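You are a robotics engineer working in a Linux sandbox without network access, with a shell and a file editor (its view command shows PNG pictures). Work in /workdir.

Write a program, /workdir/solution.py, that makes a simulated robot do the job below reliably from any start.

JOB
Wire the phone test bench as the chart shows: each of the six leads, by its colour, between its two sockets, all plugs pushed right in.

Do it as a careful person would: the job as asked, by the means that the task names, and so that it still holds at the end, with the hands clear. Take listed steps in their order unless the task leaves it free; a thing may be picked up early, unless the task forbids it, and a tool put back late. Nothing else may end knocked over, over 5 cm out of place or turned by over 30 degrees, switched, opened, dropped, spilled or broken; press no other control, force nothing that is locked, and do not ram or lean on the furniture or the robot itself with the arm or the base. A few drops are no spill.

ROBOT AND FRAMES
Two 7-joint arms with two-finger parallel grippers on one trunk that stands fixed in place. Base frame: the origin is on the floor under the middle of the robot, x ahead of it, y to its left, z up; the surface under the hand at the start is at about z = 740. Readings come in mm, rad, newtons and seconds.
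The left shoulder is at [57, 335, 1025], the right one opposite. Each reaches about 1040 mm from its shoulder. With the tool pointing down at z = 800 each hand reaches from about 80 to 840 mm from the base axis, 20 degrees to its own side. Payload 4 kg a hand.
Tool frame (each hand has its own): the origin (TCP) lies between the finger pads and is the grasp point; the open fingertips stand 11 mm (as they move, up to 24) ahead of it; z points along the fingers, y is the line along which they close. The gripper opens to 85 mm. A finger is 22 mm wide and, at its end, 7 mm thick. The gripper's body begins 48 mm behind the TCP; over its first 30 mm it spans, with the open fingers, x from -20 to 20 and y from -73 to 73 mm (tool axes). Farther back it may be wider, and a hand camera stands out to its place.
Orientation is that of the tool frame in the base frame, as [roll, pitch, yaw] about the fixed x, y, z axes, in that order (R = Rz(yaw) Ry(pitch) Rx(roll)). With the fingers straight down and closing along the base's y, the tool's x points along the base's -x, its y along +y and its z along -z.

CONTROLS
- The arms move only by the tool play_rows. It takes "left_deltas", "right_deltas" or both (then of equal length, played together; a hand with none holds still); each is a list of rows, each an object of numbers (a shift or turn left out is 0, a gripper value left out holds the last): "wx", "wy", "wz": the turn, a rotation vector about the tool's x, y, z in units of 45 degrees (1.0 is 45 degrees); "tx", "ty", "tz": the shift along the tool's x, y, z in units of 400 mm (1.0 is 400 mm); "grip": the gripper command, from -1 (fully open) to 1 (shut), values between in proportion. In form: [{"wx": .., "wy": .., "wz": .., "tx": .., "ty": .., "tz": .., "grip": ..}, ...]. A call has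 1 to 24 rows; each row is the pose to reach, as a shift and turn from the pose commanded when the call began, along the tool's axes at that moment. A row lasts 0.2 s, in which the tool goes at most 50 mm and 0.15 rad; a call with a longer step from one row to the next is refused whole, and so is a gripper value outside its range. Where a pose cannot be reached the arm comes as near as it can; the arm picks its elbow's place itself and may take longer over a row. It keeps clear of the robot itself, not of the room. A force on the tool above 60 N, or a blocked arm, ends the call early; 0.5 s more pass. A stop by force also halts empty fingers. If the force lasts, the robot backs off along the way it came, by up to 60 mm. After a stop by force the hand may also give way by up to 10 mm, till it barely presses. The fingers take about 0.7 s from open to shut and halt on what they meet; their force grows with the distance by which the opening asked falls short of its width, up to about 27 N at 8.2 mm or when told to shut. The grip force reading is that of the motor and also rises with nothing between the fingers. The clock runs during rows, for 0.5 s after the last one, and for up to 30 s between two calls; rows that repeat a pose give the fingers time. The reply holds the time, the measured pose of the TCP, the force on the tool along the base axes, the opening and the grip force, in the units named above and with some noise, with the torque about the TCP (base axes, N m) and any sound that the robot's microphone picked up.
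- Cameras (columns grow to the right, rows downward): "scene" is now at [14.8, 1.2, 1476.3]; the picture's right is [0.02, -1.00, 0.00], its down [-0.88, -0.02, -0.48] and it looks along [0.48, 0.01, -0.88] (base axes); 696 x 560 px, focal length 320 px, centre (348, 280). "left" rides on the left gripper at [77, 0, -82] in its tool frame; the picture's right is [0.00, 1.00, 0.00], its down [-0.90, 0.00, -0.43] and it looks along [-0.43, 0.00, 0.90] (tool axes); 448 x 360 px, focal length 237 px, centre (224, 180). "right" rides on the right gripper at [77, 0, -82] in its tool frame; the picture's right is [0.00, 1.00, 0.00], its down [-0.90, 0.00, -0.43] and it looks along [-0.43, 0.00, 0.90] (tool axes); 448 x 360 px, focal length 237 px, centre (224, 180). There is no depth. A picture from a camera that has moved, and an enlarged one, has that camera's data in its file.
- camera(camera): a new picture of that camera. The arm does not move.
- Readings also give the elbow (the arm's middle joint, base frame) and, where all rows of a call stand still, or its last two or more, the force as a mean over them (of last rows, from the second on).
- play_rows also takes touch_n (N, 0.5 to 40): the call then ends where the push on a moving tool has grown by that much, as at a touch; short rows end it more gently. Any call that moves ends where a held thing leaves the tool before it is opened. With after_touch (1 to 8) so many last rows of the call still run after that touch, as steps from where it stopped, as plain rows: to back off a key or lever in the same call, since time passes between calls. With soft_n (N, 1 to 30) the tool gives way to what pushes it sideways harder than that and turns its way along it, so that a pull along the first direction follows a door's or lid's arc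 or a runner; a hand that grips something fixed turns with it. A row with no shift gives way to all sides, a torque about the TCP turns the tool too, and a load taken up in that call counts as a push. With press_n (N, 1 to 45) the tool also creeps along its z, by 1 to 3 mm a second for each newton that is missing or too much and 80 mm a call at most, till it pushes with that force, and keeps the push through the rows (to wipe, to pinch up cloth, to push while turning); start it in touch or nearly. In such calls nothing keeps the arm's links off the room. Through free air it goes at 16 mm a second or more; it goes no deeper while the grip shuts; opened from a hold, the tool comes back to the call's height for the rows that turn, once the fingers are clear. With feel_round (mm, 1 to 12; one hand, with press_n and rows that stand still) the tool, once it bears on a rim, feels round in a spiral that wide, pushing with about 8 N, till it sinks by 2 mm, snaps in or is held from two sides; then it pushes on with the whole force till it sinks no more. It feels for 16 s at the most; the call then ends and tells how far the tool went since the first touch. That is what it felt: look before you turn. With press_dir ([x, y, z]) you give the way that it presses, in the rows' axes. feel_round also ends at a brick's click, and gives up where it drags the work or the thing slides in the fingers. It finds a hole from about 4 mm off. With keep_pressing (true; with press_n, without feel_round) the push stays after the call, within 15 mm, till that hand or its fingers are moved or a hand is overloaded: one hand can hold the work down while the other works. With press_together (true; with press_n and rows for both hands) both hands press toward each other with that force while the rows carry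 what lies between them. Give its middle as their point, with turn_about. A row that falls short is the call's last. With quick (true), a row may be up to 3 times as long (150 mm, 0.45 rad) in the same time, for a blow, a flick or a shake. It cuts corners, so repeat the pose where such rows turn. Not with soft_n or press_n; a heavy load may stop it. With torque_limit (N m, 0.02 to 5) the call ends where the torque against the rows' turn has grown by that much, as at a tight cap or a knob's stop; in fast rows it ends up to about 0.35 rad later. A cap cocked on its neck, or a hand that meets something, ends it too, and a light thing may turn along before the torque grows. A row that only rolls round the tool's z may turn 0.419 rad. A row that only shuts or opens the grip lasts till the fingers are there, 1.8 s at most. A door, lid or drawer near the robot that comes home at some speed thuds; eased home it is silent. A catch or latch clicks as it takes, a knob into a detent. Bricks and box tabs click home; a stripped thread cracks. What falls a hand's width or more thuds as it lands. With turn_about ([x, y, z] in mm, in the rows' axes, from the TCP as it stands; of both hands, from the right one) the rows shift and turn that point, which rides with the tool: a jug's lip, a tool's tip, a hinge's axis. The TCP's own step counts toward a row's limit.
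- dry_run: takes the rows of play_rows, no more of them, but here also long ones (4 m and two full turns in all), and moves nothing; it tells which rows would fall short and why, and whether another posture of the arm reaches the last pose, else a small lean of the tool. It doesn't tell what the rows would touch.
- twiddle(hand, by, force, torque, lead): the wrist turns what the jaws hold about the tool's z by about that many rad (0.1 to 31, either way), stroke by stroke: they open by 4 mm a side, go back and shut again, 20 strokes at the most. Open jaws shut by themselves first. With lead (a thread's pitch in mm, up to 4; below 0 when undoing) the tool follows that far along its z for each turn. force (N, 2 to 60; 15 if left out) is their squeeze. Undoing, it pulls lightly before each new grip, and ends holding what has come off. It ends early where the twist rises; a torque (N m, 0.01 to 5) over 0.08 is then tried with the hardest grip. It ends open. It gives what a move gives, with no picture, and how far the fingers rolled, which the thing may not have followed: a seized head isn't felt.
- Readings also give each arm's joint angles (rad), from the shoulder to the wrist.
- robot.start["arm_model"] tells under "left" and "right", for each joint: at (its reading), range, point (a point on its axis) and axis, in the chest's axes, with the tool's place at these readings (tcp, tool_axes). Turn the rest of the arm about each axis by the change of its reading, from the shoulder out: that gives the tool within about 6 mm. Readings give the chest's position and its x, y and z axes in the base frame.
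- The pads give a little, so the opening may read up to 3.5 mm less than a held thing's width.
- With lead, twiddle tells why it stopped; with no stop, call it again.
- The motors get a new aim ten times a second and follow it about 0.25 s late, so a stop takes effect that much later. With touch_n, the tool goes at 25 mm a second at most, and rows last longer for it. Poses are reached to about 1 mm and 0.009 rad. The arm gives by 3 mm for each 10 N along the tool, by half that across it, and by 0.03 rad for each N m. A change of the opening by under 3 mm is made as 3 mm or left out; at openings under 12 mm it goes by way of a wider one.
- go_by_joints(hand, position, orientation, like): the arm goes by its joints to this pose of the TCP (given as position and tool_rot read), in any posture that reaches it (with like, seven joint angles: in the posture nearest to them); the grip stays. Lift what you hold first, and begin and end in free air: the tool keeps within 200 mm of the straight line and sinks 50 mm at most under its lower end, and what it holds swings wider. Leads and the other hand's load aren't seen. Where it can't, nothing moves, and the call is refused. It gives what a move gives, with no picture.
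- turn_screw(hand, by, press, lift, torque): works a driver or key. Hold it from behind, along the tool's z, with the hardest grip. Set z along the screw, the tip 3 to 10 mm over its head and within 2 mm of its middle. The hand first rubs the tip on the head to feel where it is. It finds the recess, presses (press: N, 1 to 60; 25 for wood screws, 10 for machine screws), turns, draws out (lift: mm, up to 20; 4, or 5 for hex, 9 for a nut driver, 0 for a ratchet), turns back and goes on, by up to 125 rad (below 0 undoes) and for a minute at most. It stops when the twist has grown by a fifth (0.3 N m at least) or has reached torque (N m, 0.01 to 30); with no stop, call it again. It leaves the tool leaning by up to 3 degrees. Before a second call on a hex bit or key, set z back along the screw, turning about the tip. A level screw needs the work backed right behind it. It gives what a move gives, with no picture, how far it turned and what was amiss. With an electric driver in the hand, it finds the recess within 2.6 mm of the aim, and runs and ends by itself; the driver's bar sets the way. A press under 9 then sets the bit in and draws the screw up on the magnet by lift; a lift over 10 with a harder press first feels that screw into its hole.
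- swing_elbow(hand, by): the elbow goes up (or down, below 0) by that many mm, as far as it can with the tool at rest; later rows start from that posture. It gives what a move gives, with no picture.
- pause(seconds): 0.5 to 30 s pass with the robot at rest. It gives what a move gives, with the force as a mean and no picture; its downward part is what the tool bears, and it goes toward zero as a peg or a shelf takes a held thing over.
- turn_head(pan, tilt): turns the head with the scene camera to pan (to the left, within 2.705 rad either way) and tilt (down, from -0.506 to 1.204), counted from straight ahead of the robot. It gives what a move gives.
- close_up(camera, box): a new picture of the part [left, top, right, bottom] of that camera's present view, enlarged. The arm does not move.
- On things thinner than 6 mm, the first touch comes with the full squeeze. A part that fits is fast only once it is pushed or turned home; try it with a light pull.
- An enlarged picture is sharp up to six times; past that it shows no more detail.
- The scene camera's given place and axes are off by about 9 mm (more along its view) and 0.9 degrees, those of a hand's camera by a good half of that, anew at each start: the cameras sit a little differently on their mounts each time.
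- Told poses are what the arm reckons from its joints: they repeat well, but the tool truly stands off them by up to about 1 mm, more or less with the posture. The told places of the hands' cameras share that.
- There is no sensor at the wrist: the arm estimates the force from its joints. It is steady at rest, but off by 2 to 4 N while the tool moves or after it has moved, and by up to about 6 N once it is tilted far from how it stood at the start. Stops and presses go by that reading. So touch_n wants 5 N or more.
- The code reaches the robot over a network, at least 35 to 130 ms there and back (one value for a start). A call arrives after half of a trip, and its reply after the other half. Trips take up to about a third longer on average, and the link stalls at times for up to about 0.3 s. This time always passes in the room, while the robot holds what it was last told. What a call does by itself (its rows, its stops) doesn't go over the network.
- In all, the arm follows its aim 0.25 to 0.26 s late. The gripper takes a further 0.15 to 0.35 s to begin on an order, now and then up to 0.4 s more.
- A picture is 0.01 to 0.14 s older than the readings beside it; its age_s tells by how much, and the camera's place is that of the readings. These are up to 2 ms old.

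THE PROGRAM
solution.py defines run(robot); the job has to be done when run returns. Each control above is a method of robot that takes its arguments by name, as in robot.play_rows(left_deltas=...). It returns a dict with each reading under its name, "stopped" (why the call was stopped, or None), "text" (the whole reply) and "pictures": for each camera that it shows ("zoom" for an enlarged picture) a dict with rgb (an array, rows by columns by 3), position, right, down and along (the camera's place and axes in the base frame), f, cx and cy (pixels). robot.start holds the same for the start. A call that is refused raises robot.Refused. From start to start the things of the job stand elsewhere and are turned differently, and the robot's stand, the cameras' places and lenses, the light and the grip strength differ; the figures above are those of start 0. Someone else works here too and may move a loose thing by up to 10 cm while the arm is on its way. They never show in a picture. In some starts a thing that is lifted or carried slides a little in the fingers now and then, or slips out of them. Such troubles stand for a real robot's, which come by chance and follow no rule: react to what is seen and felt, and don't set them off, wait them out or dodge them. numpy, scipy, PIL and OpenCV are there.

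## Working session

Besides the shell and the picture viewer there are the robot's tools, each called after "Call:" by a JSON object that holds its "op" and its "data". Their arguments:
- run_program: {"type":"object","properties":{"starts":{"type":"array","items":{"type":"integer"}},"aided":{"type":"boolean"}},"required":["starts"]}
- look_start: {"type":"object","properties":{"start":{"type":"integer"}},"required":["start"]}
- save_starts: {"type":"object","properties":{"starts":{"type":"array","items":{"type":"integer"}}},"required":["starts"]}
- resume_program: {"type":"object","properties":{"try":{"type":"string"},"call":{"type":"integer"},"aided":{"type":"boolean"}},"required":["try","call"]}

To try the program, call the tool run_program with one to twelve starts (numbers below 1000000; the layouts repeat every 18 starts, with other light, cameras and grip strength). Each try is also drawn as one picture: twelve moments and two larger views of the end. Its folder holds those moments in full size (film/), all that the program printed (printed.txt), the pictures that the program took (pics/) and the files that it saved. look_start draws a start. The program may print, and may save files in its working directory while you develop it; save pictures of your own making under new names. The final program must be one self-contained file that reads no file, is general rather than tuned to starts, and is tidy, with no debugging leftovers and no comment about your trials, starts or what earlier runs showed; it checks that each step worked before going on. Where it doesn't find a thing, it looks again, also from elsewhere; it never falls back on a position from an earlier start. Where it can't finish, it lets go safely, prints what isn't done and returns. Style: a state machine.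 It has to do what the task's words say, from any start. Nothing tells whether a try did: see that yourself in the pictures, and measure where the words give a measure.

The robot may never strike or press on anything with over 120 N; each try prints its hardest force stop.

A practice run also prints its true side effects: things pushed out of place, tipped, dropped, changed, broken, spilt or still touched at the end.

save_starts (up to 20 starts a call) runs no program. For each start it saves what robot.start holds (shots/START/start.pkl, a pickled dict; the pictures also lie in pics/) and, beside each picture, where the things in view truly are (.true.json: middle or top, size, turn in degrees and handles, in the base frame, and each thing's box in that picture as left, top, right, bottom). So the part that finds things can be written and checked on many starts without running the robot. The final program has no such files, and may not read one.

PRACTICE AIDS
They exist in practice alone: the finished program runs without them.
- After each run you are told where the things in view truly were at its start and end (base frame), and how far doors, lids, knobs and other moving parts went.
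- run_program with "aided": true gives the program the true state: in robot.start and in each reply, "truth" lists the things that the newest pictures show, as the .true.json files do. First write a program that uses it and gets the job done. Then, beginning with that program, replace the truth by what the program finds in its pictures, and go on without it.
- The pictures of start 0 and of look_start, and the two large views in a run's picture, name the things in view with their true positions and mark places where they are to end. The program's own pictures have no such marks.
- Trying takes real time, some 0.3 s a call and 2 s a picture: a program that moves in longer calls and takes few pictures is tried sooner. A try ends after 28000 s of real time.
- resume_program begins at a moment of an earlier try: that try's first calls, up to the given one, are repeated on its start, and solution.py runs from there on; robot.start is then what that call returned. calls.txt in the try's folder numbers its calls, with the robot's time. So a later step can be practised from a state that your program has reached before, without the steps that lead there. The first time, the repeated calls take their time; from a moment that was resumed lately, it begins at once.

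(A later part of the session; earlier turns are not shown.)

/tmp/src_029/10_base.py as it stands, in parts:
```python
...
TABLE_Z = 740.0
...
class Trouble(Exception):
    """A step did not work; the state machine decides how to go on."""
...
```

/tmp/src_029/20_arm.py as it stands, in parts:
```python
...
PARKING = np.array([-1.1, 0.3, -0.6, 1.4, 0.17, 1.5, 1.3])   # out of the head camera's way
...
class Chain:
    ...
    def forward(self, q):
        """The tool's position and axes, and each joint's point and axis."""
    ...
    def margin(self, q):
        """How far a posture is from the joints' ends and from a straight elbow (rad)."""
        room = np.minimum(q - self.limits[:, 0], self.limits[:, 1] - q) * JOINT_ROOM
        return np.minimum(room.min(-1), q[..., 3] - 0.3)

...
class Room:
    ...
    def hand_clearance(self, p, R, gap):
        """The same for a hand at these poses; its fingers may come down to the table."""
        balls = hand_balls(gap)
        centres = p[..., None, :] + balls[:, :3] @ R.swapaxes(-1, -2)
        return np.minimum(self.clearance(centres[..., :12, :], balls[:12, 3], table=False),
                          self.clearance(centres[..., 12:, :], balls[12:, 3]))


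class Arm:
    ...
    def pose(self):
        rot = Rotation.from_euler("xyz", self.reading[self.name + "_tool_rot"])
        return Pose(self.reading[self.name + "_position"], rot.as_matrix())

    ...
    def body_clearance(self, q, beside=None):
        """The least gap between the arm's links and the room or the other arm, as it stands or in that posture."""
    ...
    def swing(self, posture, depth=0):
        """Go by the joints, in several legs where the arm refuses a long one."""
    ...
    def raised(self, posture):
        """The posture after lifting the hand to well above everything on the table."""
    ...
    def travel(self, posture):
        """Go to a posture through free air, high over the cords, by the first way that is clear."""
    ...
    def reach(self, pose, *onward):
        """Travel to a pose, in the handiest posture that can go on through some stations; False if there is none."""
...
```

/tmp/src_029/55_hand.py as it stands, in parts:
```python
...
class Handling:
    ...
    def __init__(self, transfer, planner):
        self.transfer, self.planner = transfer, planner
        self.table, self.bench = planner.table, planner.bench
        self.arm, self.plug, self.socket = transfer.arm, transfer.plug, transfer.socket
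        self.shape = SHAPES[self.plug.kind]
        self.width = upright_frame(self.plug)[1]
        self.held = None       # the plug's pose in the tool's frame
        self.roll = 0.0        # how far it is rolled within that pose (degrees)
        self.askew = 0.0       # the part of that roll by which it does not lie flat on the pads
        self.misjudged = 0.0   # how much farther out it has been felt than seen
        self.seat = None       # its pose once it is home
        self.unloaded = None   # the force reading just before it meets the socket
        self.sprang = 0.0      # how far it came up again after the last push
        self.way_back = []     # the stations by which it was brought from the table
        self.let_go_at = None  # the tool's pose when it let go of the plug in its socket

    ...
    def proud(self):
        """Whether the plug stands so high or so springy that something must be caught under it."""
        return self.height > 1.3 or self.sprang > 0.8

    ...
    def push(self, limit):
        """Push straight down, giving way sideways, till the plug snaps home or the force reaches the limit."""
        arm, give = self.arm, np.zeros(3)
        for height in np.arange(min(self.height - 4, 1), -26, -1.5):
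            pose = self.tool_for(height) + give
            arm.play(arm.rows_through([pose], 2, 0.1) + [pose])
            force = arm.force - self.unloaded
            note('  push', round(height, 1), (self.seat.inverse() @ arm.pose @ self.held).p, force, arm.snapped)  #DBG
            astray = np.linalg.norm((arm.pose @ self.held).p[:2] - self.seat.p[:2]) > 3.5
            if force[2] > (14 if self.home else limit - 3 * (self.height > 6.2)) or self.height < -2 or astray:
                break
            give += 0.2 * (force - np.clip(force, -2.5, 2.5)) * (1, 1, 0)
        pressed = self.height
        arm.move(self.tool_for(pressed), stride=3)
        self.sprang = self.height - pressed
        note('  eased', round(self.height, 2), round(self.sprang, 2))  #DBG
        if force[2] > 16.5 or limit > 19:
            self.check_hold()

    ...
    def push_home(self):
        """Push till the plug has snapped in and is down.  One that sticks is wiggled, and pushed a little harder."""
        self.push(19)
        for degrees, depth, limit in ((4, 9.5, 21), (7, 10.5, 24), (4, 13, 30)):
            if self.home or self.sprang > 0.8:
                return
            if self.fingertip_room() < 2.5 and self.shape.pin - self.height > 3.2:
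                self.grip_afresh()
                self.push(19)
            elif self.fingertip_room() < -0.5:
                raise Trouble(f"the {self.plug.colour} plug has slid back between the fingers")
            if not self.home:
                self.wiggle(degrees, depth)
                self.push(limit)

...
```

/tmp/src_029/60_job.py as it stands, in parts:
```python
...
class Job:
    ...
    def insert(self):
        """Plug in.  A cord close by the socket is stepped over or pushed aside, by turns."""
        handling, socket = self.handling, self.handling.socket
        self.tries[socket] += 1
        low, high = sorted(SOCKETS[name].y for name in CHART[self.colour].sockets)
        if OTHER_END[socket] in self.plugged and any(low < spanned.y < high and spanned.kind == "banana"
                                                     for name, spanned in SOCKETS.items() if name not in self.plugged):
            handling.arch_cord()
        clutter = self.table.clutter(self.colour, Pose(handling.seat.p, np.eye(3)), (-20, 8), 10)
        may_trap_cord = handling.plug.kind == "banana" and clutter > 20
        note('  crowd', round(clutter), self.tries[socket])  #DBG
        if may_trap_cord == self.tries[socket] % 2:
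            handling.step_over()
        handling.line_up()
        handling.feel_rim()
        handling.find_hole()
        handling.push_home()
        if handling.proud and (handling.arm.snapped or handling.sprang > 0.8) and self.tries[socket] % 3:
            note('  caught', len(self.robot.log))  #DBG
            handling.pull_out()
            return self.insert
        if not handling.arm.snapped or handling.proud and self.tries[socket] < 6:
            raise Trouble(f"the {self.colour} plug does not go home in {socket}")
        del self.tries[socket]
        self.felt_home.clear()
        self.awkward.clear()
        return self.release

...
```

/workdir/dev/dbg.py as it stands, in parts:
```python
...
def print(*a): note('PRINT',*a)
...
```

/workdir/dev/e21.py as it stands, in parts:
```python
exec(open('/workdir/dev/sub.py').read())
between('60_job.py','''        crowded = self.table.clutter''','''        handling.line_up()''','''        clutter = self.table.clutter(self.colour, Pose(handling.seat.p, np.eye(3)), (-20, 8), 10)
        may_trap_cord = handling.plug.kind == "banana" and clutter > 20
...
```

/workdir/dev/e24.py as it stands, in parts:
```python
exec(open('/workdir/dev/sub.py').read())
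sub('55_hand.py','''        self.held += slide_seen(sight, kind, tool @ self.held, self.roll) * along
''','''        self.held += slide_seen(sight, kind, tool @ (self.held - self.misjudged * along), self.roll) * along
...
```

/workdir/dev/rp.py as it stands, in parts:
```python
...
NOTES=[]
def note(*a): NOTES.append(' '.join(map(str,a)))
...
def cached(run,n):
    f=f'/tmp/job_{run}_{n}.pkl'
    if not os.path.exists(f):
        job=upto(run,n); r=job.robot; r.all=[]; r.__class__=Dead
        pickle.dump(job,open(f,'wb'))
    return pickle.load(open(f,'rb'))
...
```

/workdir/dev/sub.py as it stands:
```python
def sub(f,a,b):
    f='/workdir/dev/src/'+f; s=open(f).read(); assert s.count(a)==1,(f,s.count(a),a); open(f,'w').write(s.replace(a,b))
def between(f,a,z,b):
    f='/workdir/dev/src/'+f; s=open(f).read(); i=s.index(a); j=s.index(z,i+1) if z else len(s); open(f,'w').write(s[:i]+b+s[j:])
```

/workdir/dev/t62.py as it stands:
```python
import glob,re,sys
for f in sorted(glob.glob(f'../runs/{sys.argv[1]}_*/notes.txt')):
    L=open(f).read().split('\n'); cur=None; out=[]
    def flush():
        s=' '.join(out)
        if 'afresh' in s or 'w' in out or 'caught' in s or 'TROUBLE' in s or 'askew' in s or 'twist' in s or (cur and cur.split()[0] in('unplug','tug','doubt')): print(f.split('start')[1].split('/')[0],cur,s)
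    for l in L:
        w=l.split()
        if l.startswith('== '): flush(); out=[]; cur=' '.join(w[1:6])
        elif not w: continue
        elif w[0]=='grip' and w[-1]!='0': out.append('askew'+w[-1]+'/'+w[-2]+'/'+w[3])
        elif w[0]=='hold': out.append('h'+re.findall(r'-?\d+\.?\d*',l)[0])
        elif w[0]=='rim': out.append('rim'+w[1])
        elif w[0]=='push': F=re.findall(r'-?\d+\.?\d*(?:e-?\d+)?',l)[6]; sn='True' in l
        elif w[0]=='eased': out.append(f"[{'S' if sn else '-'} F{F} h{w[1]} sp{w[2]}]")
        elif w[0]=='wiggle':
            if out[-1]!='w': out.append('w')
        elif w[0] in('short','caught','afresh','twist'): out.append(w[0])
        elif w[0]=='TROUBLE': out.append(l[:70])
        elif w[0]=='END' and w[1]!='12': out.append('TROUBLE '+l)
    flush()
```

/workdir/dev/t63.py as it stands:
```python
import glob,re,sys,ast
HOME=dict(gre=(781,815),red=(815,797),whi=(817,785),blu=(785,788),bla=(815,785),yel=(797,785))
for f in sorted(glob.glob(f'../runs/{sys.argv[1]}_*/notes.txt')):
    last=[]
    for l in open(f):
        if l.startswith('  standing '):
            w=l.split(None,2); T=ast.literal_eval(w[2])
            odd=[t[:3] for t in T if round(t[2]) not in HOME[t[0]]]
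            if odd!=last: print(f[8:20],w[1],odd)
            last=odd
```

```bash
cd /workdir/dev; python3 t63.py 029; python3 t62.py 029
```

```text
029_start87/ 442 [('blu', -270, 789.0)]
029_start88/ 503 [('blu', -369, 789.0)]
029_start93/ 465 [('blu', -369, 789.0)]
81 yellow phone plus right 45 h2.5 h-0.25 rim-0.07 [- F19.7 h4.64 sp-0.04] h-0.75 w [S F15.1 h0.37 sp0.02] h1.
81 yellow meter out right 45 h-0.5 h-0.5 rim0.46 [- F19.6 h4.3 sp-0.01] h0. w [S F14.3 h-0.13 sp-0.05] h-0.25
81 red supply plus left 37 h1. h0. rim0.32 [- F19.8 h4.08 sp-0.12] h-0.25 w [S F14.8 h0.25 sp0.05] h0.
81 red meter in left 37 h0.5 h0. rim0.43 [- F16.3 h6.66 sp-0.09] w [S F17.6 h-1.75 sp0.06] h-1.75
81 white tester in left 45 h0.5 h-0.75 rim0.89 twist [- F20.9 h6.76 sp0.97] h0.75 caught h-0.5 h-0. rim-0.41 [- F17.3 h6.42 sp0.21] h0.5 w [- F21.1 h6.36 sp1.19] h-2. caught h1.25 h-0. rim0.55 [- F16.6 h6.62 sp0.14] h-1. w [- F20.3 h7.28 sp0.07] h-0.5 w [- F21.9 h7.28 sp0.11] h-0.75 w [- F23.2 h7.57 sp-0.13] h-0.25 TROUBLE the white plug does not go home in tester in 496
81 white tester in right 37 h1. h0. rim0.67 [- F16.8 h7.03 sp0.7] h-1. w [S F15.9 h0.48 sp-0.0] h0.75
81 blue phone usb right 45 h2.75 h-0.5 rim-0.16 [- F18.4 h2.82 sp0.46] h-0.5 w [S F15.1 h-0.59 sp0.02] h0.75
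81 black phone minus right 45 h2.25 h-0.25 rim0.11 [- F19.2 h4.64 sp0.04] h-0.5 w [S F15.6 h-0.06 sp-0.01] h-0.25
81 black supply minus right 45 h-1.25 h0. rim0.16 [- F19.4 h3.84 sp-0.02] h-0.25 w [S F14.7 h-0.51 sp0.02] h0.
82 unplug yellow call 189 360.4 h0.25 h-0.25 h0. rim0.67 [S F14.8 h-0.01 sp-0.06]
83 yellow phone plus left 45 h1.25 h0. rim-0.37 [- F21. h3.75 sp-0.03] h-0.75 w [S F14.1 h0.2 sp-0.05] h0.
84 yellow phone plus right 45 h1.25 h0. rim-0.2 [- F19.9 h3.84 sp0.01] h-0.5 w [S F15.6 h0.3 sp0.01] h0.
84 yellow meter out right 37 TROUBLE something is in the fingers' way 210
84 white tester in left 45 h0.5 h-0.5 rim-0.15 [- F17.5 h6.95 sp0.7] h-0.5 w [- F17.2 h7.09 sp1.0] h0. caught h-0.25 h0.5 rim-0.39 [- F18. h6.42 sp0.48] h-2.25 w [- F18.2 h7.92 sp0.31] h-0.75 w [- F23.9 h3.01 sp-0.26] h-2.5 afresh h-0.25 [S F15.6 h-0.48 sp0.01]
84 blue tester out right 45 h3. h-0.75 rim0.35 [- F19.4 h3.99 sp-0.08] h0.75 w [S F15.9 h-1.56 sp-0.02] h-2.
85 yellow meter out right 45 h1.5 h0. rim-0.34 [- F17.3 h6.84 sp0.11] h-0.75 w [S F14.8 h0.49 sp-0.06] h0.25
85 white supply usb right 45 h-1. h-0.25 rim0.37 twist twist [- F16.1 h6.93 sp0.39] w [S F14.1 h-0.68 sp0.16] h-0.75
85 blue tester out right 45 askew-5/-27/16.8 h-2. h0. rim0.77 twist [- F17.1 h6.82 sp0.52] h-0.25 w [- F21.6 h3.54 sp-0.11] h-0.25 w [S F20.5 h-0.98 sp0.12] h1.25
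87 yellow meter out right 45 h-0.25 h0.25 rim-0.61 [- F20.1 h5.2 sp-0.15] h-0.5 w [S F14.4 h-0.37 sp-0.12] h0.
87 blue phone usb right 53 h1. h0.5 rim0.08 [- F18.5 h2.38 sp0.05] h0. w [S F14.1 h-0.43 sp0.04] h0.5
87 black supply minus left 53 h0.75 h0.25 rim-0.44 [- F19.1 h-0.02 sp0.28] h-5.25 afresh h0.75 [- F19.9 h3.58 sp0.38] h-1. w [S F16.1 h-0.42 sp-0.06] h0.
88 yellow phone plus left 30 h0.5 h0. rim0.16 [- F18.5 h-3.0 sp-0.14] h-7.25 afresh h-0.25 [- F19.7 h-0.15 sp0.12] h-4.75 w [S F21.9 h1.02 sp0.0] h0. afresh h0.5 [S F14.5 h-0.0 sp-0.17]
88 blue tester out right 45 h-0.5 h1.5 rim-0.29 twist twist [- F20.1 h5.82 sp0.69] h-1. w [S F14.7 h-1.91 sp-0.06] h-0.75
88 blue phone usb right 53 h1.75 h0. rim0.25 [- F20.2 h2.66 sp0.06] h0.25 w [S F14.7 h-0.52 sp0.0] h0.5
88 green supply earth left 45 h-2. h0. rim0.96 [- F16.6 h12.04 sp0.94] h-0.5 caught h0.75 h0. rim0.27 [- F16.1 h11.92 sp0.7] w [- F11.1 h8.79 sp0.89] h-4.75 caught h0. h0. rim1.39 [- F17. h11.86 sp1.0] h-0.5 TROUBLE the green plug does not go home in supply earth 578
88 black phone minus right 53 h0.75 h0.75 rim0.14 [- F18.2 h6.5 sp0.11] h-0.75 w [S F14.4 h0.16 sp0.05] h0.5
89 white supply usb right 37 h1.75 h-0.5 rim-1.27 twist [- F19.4 h6.43 sp0.56] h-0.75 w [S F16.8 h-0.5 sp-0.05] h0.25
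89 green earth point left 30 h0.5 h0.25 rim0.14 [- F19.2 h5.11 sp0.07] h0. w [S F14.9 h-0.28 sp-0.05] h-0.5
89 black supply minus left 45 h1.75 h-0.25 rim0.09 [- F20.7 h4.76 sp0.13] h-1.25 w [S F16.5 h-0.08 sp-0.07] h0.75 TROUBLE no clear way for the left arm 700 TROUBLE no clear way for the left arm 701 TROUBLE no clear way for the left arm 702 TROUBLE no clear way for the left arm 703 TROUBLE no clear way for the left arm 704 TROUBLE no clear way for the left arm 705 TROUBLE no clear way for the left arm 706 TROUBLE no clear way for the left arm 707 TROUBLE no clear way for the left arm 708 TROUBLE no clear way for the left arm 709 TROUBLE no clear way for the left arm 710 TROUBLE no clear way for the left arm 711 TROUBLE no clear way for the left arm 712 TROUBLE no clear way for the left arm 713 TROUBLE no clear way for the left arm 714 TROUBLE no clear way for the left arm 715 TROUBLE no clear way for the left arm 716 TROUBLE no clear way for the left arm 717 TROUBLE no clear way for the left arm 718 TROUBLE no clear way for the left arm 719 TROUBLE no clear way for the left arm 720 TROUBLE no clear way for the left arm 721 TROUBLE no clear way for the left arm 722
90 yellow meter out right 45 h0.25 h-0.25 rim0.08 [- F18.6 h10.02 sp0.42] h-0.5 w [S F16.5 h-4.82 sp-0.06] h-6. afresh h0. [S F16.9 h-0.22 sp0.04] h0.5
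90 white tester in left 45 h0.75 h-0.75 rim0.13 twist twist [- F19.5 h6.26 sp0.51] h-1.25 w [S F15.2 h-0.45 sp-0.1] h-0.75
90 unplug blue call 420 713.5 h1.5 h-1. h-0. rim0.5 [- F19.8 h3.4 sp0.04] h-0.75 w [S F15.7 h0.21 sp0.1] h-0.5 w [S F14.9 h0.31 sp0.12] h-0.25
91 white tester in left 45 h1.5 h-0.5 rim-0.12 [- F20.4 h3.9 sp0.01] h0.25 w [S F14.9 h-0.55 sp-0.01] h0.5
91 black phone minus right 61 h-1. h0.25 rim1.07 [- F21. h4.68 sp-0.12] h-1. w [S F15.8 h0.65 sp0.05] h0.5
92 white tester in right 37 h-0.25 h0. rim1.69 twist [- F16.2 h6.73 sp0.38] w [- F23.1 h3.83 sp-0.08] h0.25 w [S F16.5 h-1.35 sp-0.06] h-0.25
92 unplug green call 515 943.9 h0. h-0.25 h1. rim1.03 [S F15.6 h0.34 sp0.09]
92 green earth point left 30 TROUBLE the left arm did not arrive: stopped in row 4 (left hand): the
92 black supply minus left 53 h-0.25 h0.75 rim0.41 [- F16.5 h6.66 sp-0.07] w [S F16.3 h-0.3 sp0.2] h0.
93 tug yellow right [ -52.11 
93 blue phone usb right 45 TROUBLE the fingers stand 16.1 mm apart on a plug of 13.0 mm 400
93 blue phone usb right 45 h1.5 h-0.75 rim0.65 [S F19.6 h-0.28 sp-0.09] h-1. w [S F22.5 h0.74 sp0.09] h1.
93 black phone minus right 45 h-0.5 h0.5 rim1.01 [- F19.8 h3.86 sp-0.07] h-0.75 w [S F14.2 h0.45 sp-0.03] h4.
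```

```bash
cd /workdir/dev; grep -A12 "eased -0.08" ../runs/029_start89/notes.txt | tail -12 | cut -c1-120; tail -4 ../runs/029_start89/notes.txt; cat > t68.py <<'E'
exec(open('rp.py').read())
run,n=sys.argv[1],int(sys.argv[2])
job=cached(run,n); a=job.arms[0]
q=a.joints; print(q,a.pose.p-job.bench.origin,a.chain.margin(q),a.body_clearance(q),a.chain.limits.T)
h=a.raised(q); print(h,a.chain.forward(h)[0]-job.bench.origin,a.body_clearance(h))
def why(s,e):
    Q=s+np.linspace(0,1,25)[:,None]*(e-s); p,R=a.chain.forward(Q)[:2]
    print('hand',a.room.hand_clearance(p,R,40.).round()); print('body',a.body_clearance(Q).round()); print('z',(p[:,2]-740).round())
why(h,PARKING)
E
SRC=/tmp/src_029 python3 t68.py 029_start89 700; SRC=/tmp/src_028 python3 t68.py 028_start68 358; grep -l "no clear way" ../runs/02*/notes.txt
```

```text
  hold [0.75 0.   0.  ] -0.4 12.9 [-1.3  2.3  5.4]
  withdraw [-0.71  0.    0.71] None [-0.7 -0.8  0.5]
PRINT no clear way for the left arm
TROUBLE no clear way for the left arm 700
PRINT no clear way for the left arm
TROUBLE no clear way for the left arm 701
PRINT no clear way for the left arm
TROUBLE no clear way for the left arm 702
PRINT no clear way for the left arm
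TROUBLE no clear way for the left arm 703
PRINT no clear way for the left arm
TROUBLE no clear way for the left arm 704
TROUBLE no clear way for the left arm 722
PRINT no clear way for the left arm
PRINT All twelve plugs are in.
END 12 1245.5 1429 cpu 49
no clear way for the left arm
[ 1.18  0.68  1.18  2.18 -2.03  0.41 -1.59] [-112.67  206.36  185.8 ] 0.876825 24.127101807341262 [[-3.05 -2.2  -3.05  0.03 -3.05 -2.04 -3.05]
 [ 3.05  2.2   3.05  2.53  3.05  2.04  3.05]]
[ 1.32  0.45  1.29  2.05 -1.1   0.3  -2.4 ] [-112.28  206.48  276.95] 8.568198744471744
hand [270. 263. 251. 240. 231. 225. 220. 218. 217. 211. 197. 187. 178. 173. 170. 169. 169. 161. 158. 158. 162. 172. 188. 209. 234.]
body [  9.  24.  41.  59.  77.  94. 112. 128. 145. 157. 168. 177. 183. 188. 193. 198. 202. 206. 210. 213. 216. 218. 220. 222. 222.]
z [277. 264. 253. 243. 235. 229. 224. 221. 220. 220. 222. 225. 229. 235. 242. 250. 258. 268. 278. 289. 301. 313. 326. 340. 355.]
there is no room to lay out the yellow lead
no clear way for the left arm
[ 1.05  1.07 -0.76  1.15  1.49  1.45  1.13] [-116.37 -319.55  155.25] 0.8519999999999999 11.217467963361145 [[-3.05 -2.2  -3.05  0.03 -3.05 -2.04 -3.05]
 [ 3.05  2.2   3.05  2.53  3.05  2.04  3.05]]
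[ 1.08  0.92 -0.82  0.95  1.4   1.61  1.41] [-116.32 -319.14  299.75] 23.712907114169923
hand [293. 298. 273. 242. 215. 194. 177. 165. 158. 153. 151. 152. 155. 160. 167. 176. 187. 184. 167. 157. 139. 125. 115. 109. 109.]
body [ 24.  56.  76.  94. 112. 130. 145. 154. 164. 172. 180. 188. 195. 201. 206. 211. 215. 219. 221. 223. 224. 225. 225. 224. 222.]
z [300. 302. 304. 306. 308. 309. 311. 313. 315. 317. 319. 321. 323. 325. 327. 330. 332. 335. 337. 340. 342. 345. 348. 352. 355.]
../runs/023_start68/notes.txt
../runs/023_start77/notes.txt
../runs/028_start68/notes.txt
../runs/029_start89/notes.txt
```

```bash
cd /workdir/dev; echo "why(q,h); why(q,PARKING)" >> t68.py; SRC=/tmp/src_029 python3 t68.py 029_start89 700 | tail -6; SRC=/tmp/src_028 python3 t68.py 028_start68 358 | tail -6; grep -h -A3 "TROUBLE no clear" ../runs/023_*/notes.txt | cut -c1-100 | head -12
```

```text
hand [178. 182. 185. 189. 192. 196. 199. 203. 207. 210. 214. 218. 222. 226. 229. 233. 237. 241. 245. 249. 253. 257. 262. 266. 270.]
body [24. 22. 19. 16. 14. 12. 10.  8.  6.  4.  3.  1.  0. -1. -1. -1. -1. -1. -0.  1.  2.  3.  5.  7.  9.]
z [186. 189. 191. 194. 198. 201. 204. 207. 211. 214. 218. 221. 225. 229. 233. 237. 241. 245. 250. 254. 258. 263. 268. 272. 277.]
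hand [130. 117. 107. 100.  96.  95.  97. 101. 109. 119. 131. 144. 159. 174. 190. 185. 184. 181. 169. 163. 164. 172. 185. 206. 234.]
body [ 24.  45.  64.  81.  97. 113. 129. 143. 157. 168. 175. 182. 188. 194. 199. 204. 209. 212. 216. 218. 220. 222. 223. 223. 222.]
z [186. 174. 165. 159. 155. 154. 156. 159. 165. 173. 181. 191. 201. 211. 222. 232. 243. 254. 265. 277. 290. 303. 319. 336. 355.]
hand [148. 154. 160. 166. 172. 178. 184. 190. 196. 202. 208. 214. 221. 227. 233. 239. 245. 251. 257. 263. 269. 275. 281. 287. 293.]
body [11.  9.  7.  5.  3.  2.  1.  0. -0. -0. -0.  0.  1.  2.  3.  4.  6.  8. 11. 13. 16. 19. 22. 25. 24.]
z [156. 162. 168. 174. 180. 187. 193. 199. 205. 211. 217. 223. 229. 235. 241. 247. 253. 259. 265. 271. 277. 283. 288. 294. 300.]
hand [148. 142. 105.  88.  95. 106.  90.  81.  78.  80.  85.  93. 101. 111. 124. 138. 156. 167. 150. 135. 119. 109. 104. 103. 109.]
body [ 11.  55.  84. 103. 121. 134. 144. 155. 165. 174. 182. 190. 198. 204. 210. 215. 219. 222. 224. 226. 227. 227. 226. 225. 222.]
z [156. 165. 173. 182. 191. 199. 207. 216. 224. 232. 241. 249. 257. 265. 273. 281. 289. 297. 305. 313. 322. 330. 338. 347. 355.]
TROUBLE no clear way for the left arm 870
plugs {'black': [[-88.0, 186.0, 6.0, 150, 0.75]]}
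== unplug black call 874 1560.1
PRINT no clear way for the left arm
TROUBLE no clear way for the left arm 874
plugs {'black': [[-88.0, 186.0, 6.0, 150, 0.76]]}
== unplug black call 878 1560.1
PRINT no clear way for the left arm
TROUBLE no clear way for the left arm 878
plugs {'black': [[-88.0, 186.0, 6.0, 150, 0.76]]}
== unplug black call 882 1560.1
PRINT no clear way for the left arm
```

```bash
cd /workdir/dev; python3 - <<'E'
exec(open('/workdir/dev/sub.py').read())
A='20_arm.py'
between(A,"    def swing_is_clear","    def swing(self",'''    def swing_room(self, start, end):
        """By how much going by the joints from one posture to another is within the wanted clearances."""
        q = start + np.linspace(0, 1, 25)[:, None] * (end - start)
        p, R = self.chain.forward(q)[:2]
        hand, body = self.room.hand_clearance(p, R, 40.0), self.body_clearance(q)
        lowest = min(p[0, 2], p[-1, 2], TABLE_Z + 200) - 15
        return min(hand.min() - min(hand[0], hand[-1], 30) + 8, (p[:, 2].min() - lowest) / 2,
                   body.min() - min(body[0] - 2, 0))

''')
between(A,"    def travel(self","    def reach(self",'''    def travel(self, posture):
        """Go to a posture high over the cords: by the first way that is clear, or else by the roomiest."""
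        here, high_here, high_there = self.joints, self.raised(self.joints), self.raised(posture)
        low_here, low_there = (int(self.chain.forward(q)[0][2] < TABLE_Z + 170) for q in (here, posture))
        tucked = (high_here + high_there) / 2 - np.array([0, 0.45, 0, 0, 0, 0, 0])
        detours = tucked + np.random.default_rng(0).normal(size=(60, 7)) * np.linspace(0, 0.7, 60)[:, None]
        detours = detours[self.chain.margin(detours) > 0.05]
        ways = [[high_here] * low_here + [high_there] * low_there, [high_here, high_there]]
        ways += [[high_here, q, high_there] for q in detours] + [[q, high_there] for q in detours]
        rooms = []
        for way in ways:
            rooms.append(min(map(self.swing_room, [here] + way, way + [posture])))
            if rooms[-1] > 0:
                break
        if max(rooms) < -12:
            raise Trouble(f"no clear way for the {self.name} arm")
        note('  way', np.argmax(rooms), round(max(rooms), 1)) if len(rooms) > 2 else None  #DBG
        for leg in ways[np.argmax(rooms)] + [posture]:
            if np.abs(leg - self.joints).max() > 0.02:
                self.swing(leg)

''')
E
grep -n swing_is_clear src/*.py; cat > t69.py <<'E'
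exec(open('rp.py').read())
for run,n in (('029_start89',700),('028_start68',358)):
    job=cached(run,n); a=job.arms[0]; a.swing=lambda q: print('  leg',q,a.chain.forward(q)[0]-job.bench.origin)
    t=time.time(); a.travel(PARKING); print(NOTES[-1],time.time()-t)
E
python3 t69.py; sed -n '/== unplug black call 874/q;p' ../runs/023_start77/notes.txt | grep -B3 "no clear" | head -5 | cut -c1-120;  grep -B3 -m1 "no clear" ../runs/023_start68/notes.txt | cut -c1-120
```

```text
  leg [ 0.11 -0.08  0.35  1.73 -0.47  0.9  -0.55] [-176.21  335.5   450.23]
  leg [-1.1   0.3  -0.6   1.4   0.17  1.5   1.3 ] [-325.84  587.31  354.81]
  leg [-1.1   0.3  -0.6   1.4   0.17  1.5   1.3 ] [-325.84  587.31  354.81]
  way 62 7.5 0.18578720092773438
  leg [-0.01  0.16 -0.71  1.18  0.79  1.55  1.35] [ 21.9  205.93 554.77]
  leg [-1.1   0.3  -0.6   1.4   0.17  1.5   1.3 ] [-126.26  535.69  354.79]
  leg [-1.1   0.3  -0.6   1.4   0.17  1.5   1.3 ] [-126.26  535.69  354.79]
  way 51 7.5 0.16016054153442383
TROUBLE the left arm did not arrive: out of reach 1212
  seated phone plus 0.4 0.07 0.92 [(0.4, 0.07), (3.2, 0.07), (6.1, 0.07)]
== doubt phone plus call 1218 2407.6
PRINT no clear way for the left arm
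TROUBLE no clear way for the left arm 1218
  push -9.5 [0.03 0.34 0.11] [-0.9  3.  15. ] True
plugs {'black': [[-88.0, 186.0, 6.0, 150, 0.76]]}
== unplug black call 870 1560.1
PRINT no clear way for the left arm
```

```bash
cd /workdir/dev; python3 - <<'E'
exec(open('/workdir/dev/sub.py').read())
H='55_hand.py'
sub(H,"""        self.sprang = 0.0      # how far it came up again after the last push
""","""        self.springy = False   # whether it came up again after the last push, as it does off a cord
""")
sub(H,"return self.height > 1.3 or self.sprang > 0.8","return self.height > 1.3 or self.springy")
sub(H,"""        self.sprang = self.height - pressed
        note('  eased', round(self.height, 2), round(self.sprang, 2))  #DBG
""","""        self.springy = pressed + 0.8 < self.height < 4.5
        note('  eased', round(self.height, 2), round(self.height - pressed, 2))  #DBG
""")
sub(H,"if self.home or self.sprang > 0.8:","if self.home or self.springy:")
sub('60_job.py',"(handling.arm.snapped or handling.sprang > 0.8)","(handling.arm.snapped or handling.springy)")
E
grep -n sprang src/*.py; ./build.sh; python3 lint.py | grep -v DBG | grep -v "^once\|^long 19"; rm -rf /tmp/src_030; cp -r src /tmp/src_030
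```

```text
built
attrs never read set()
```

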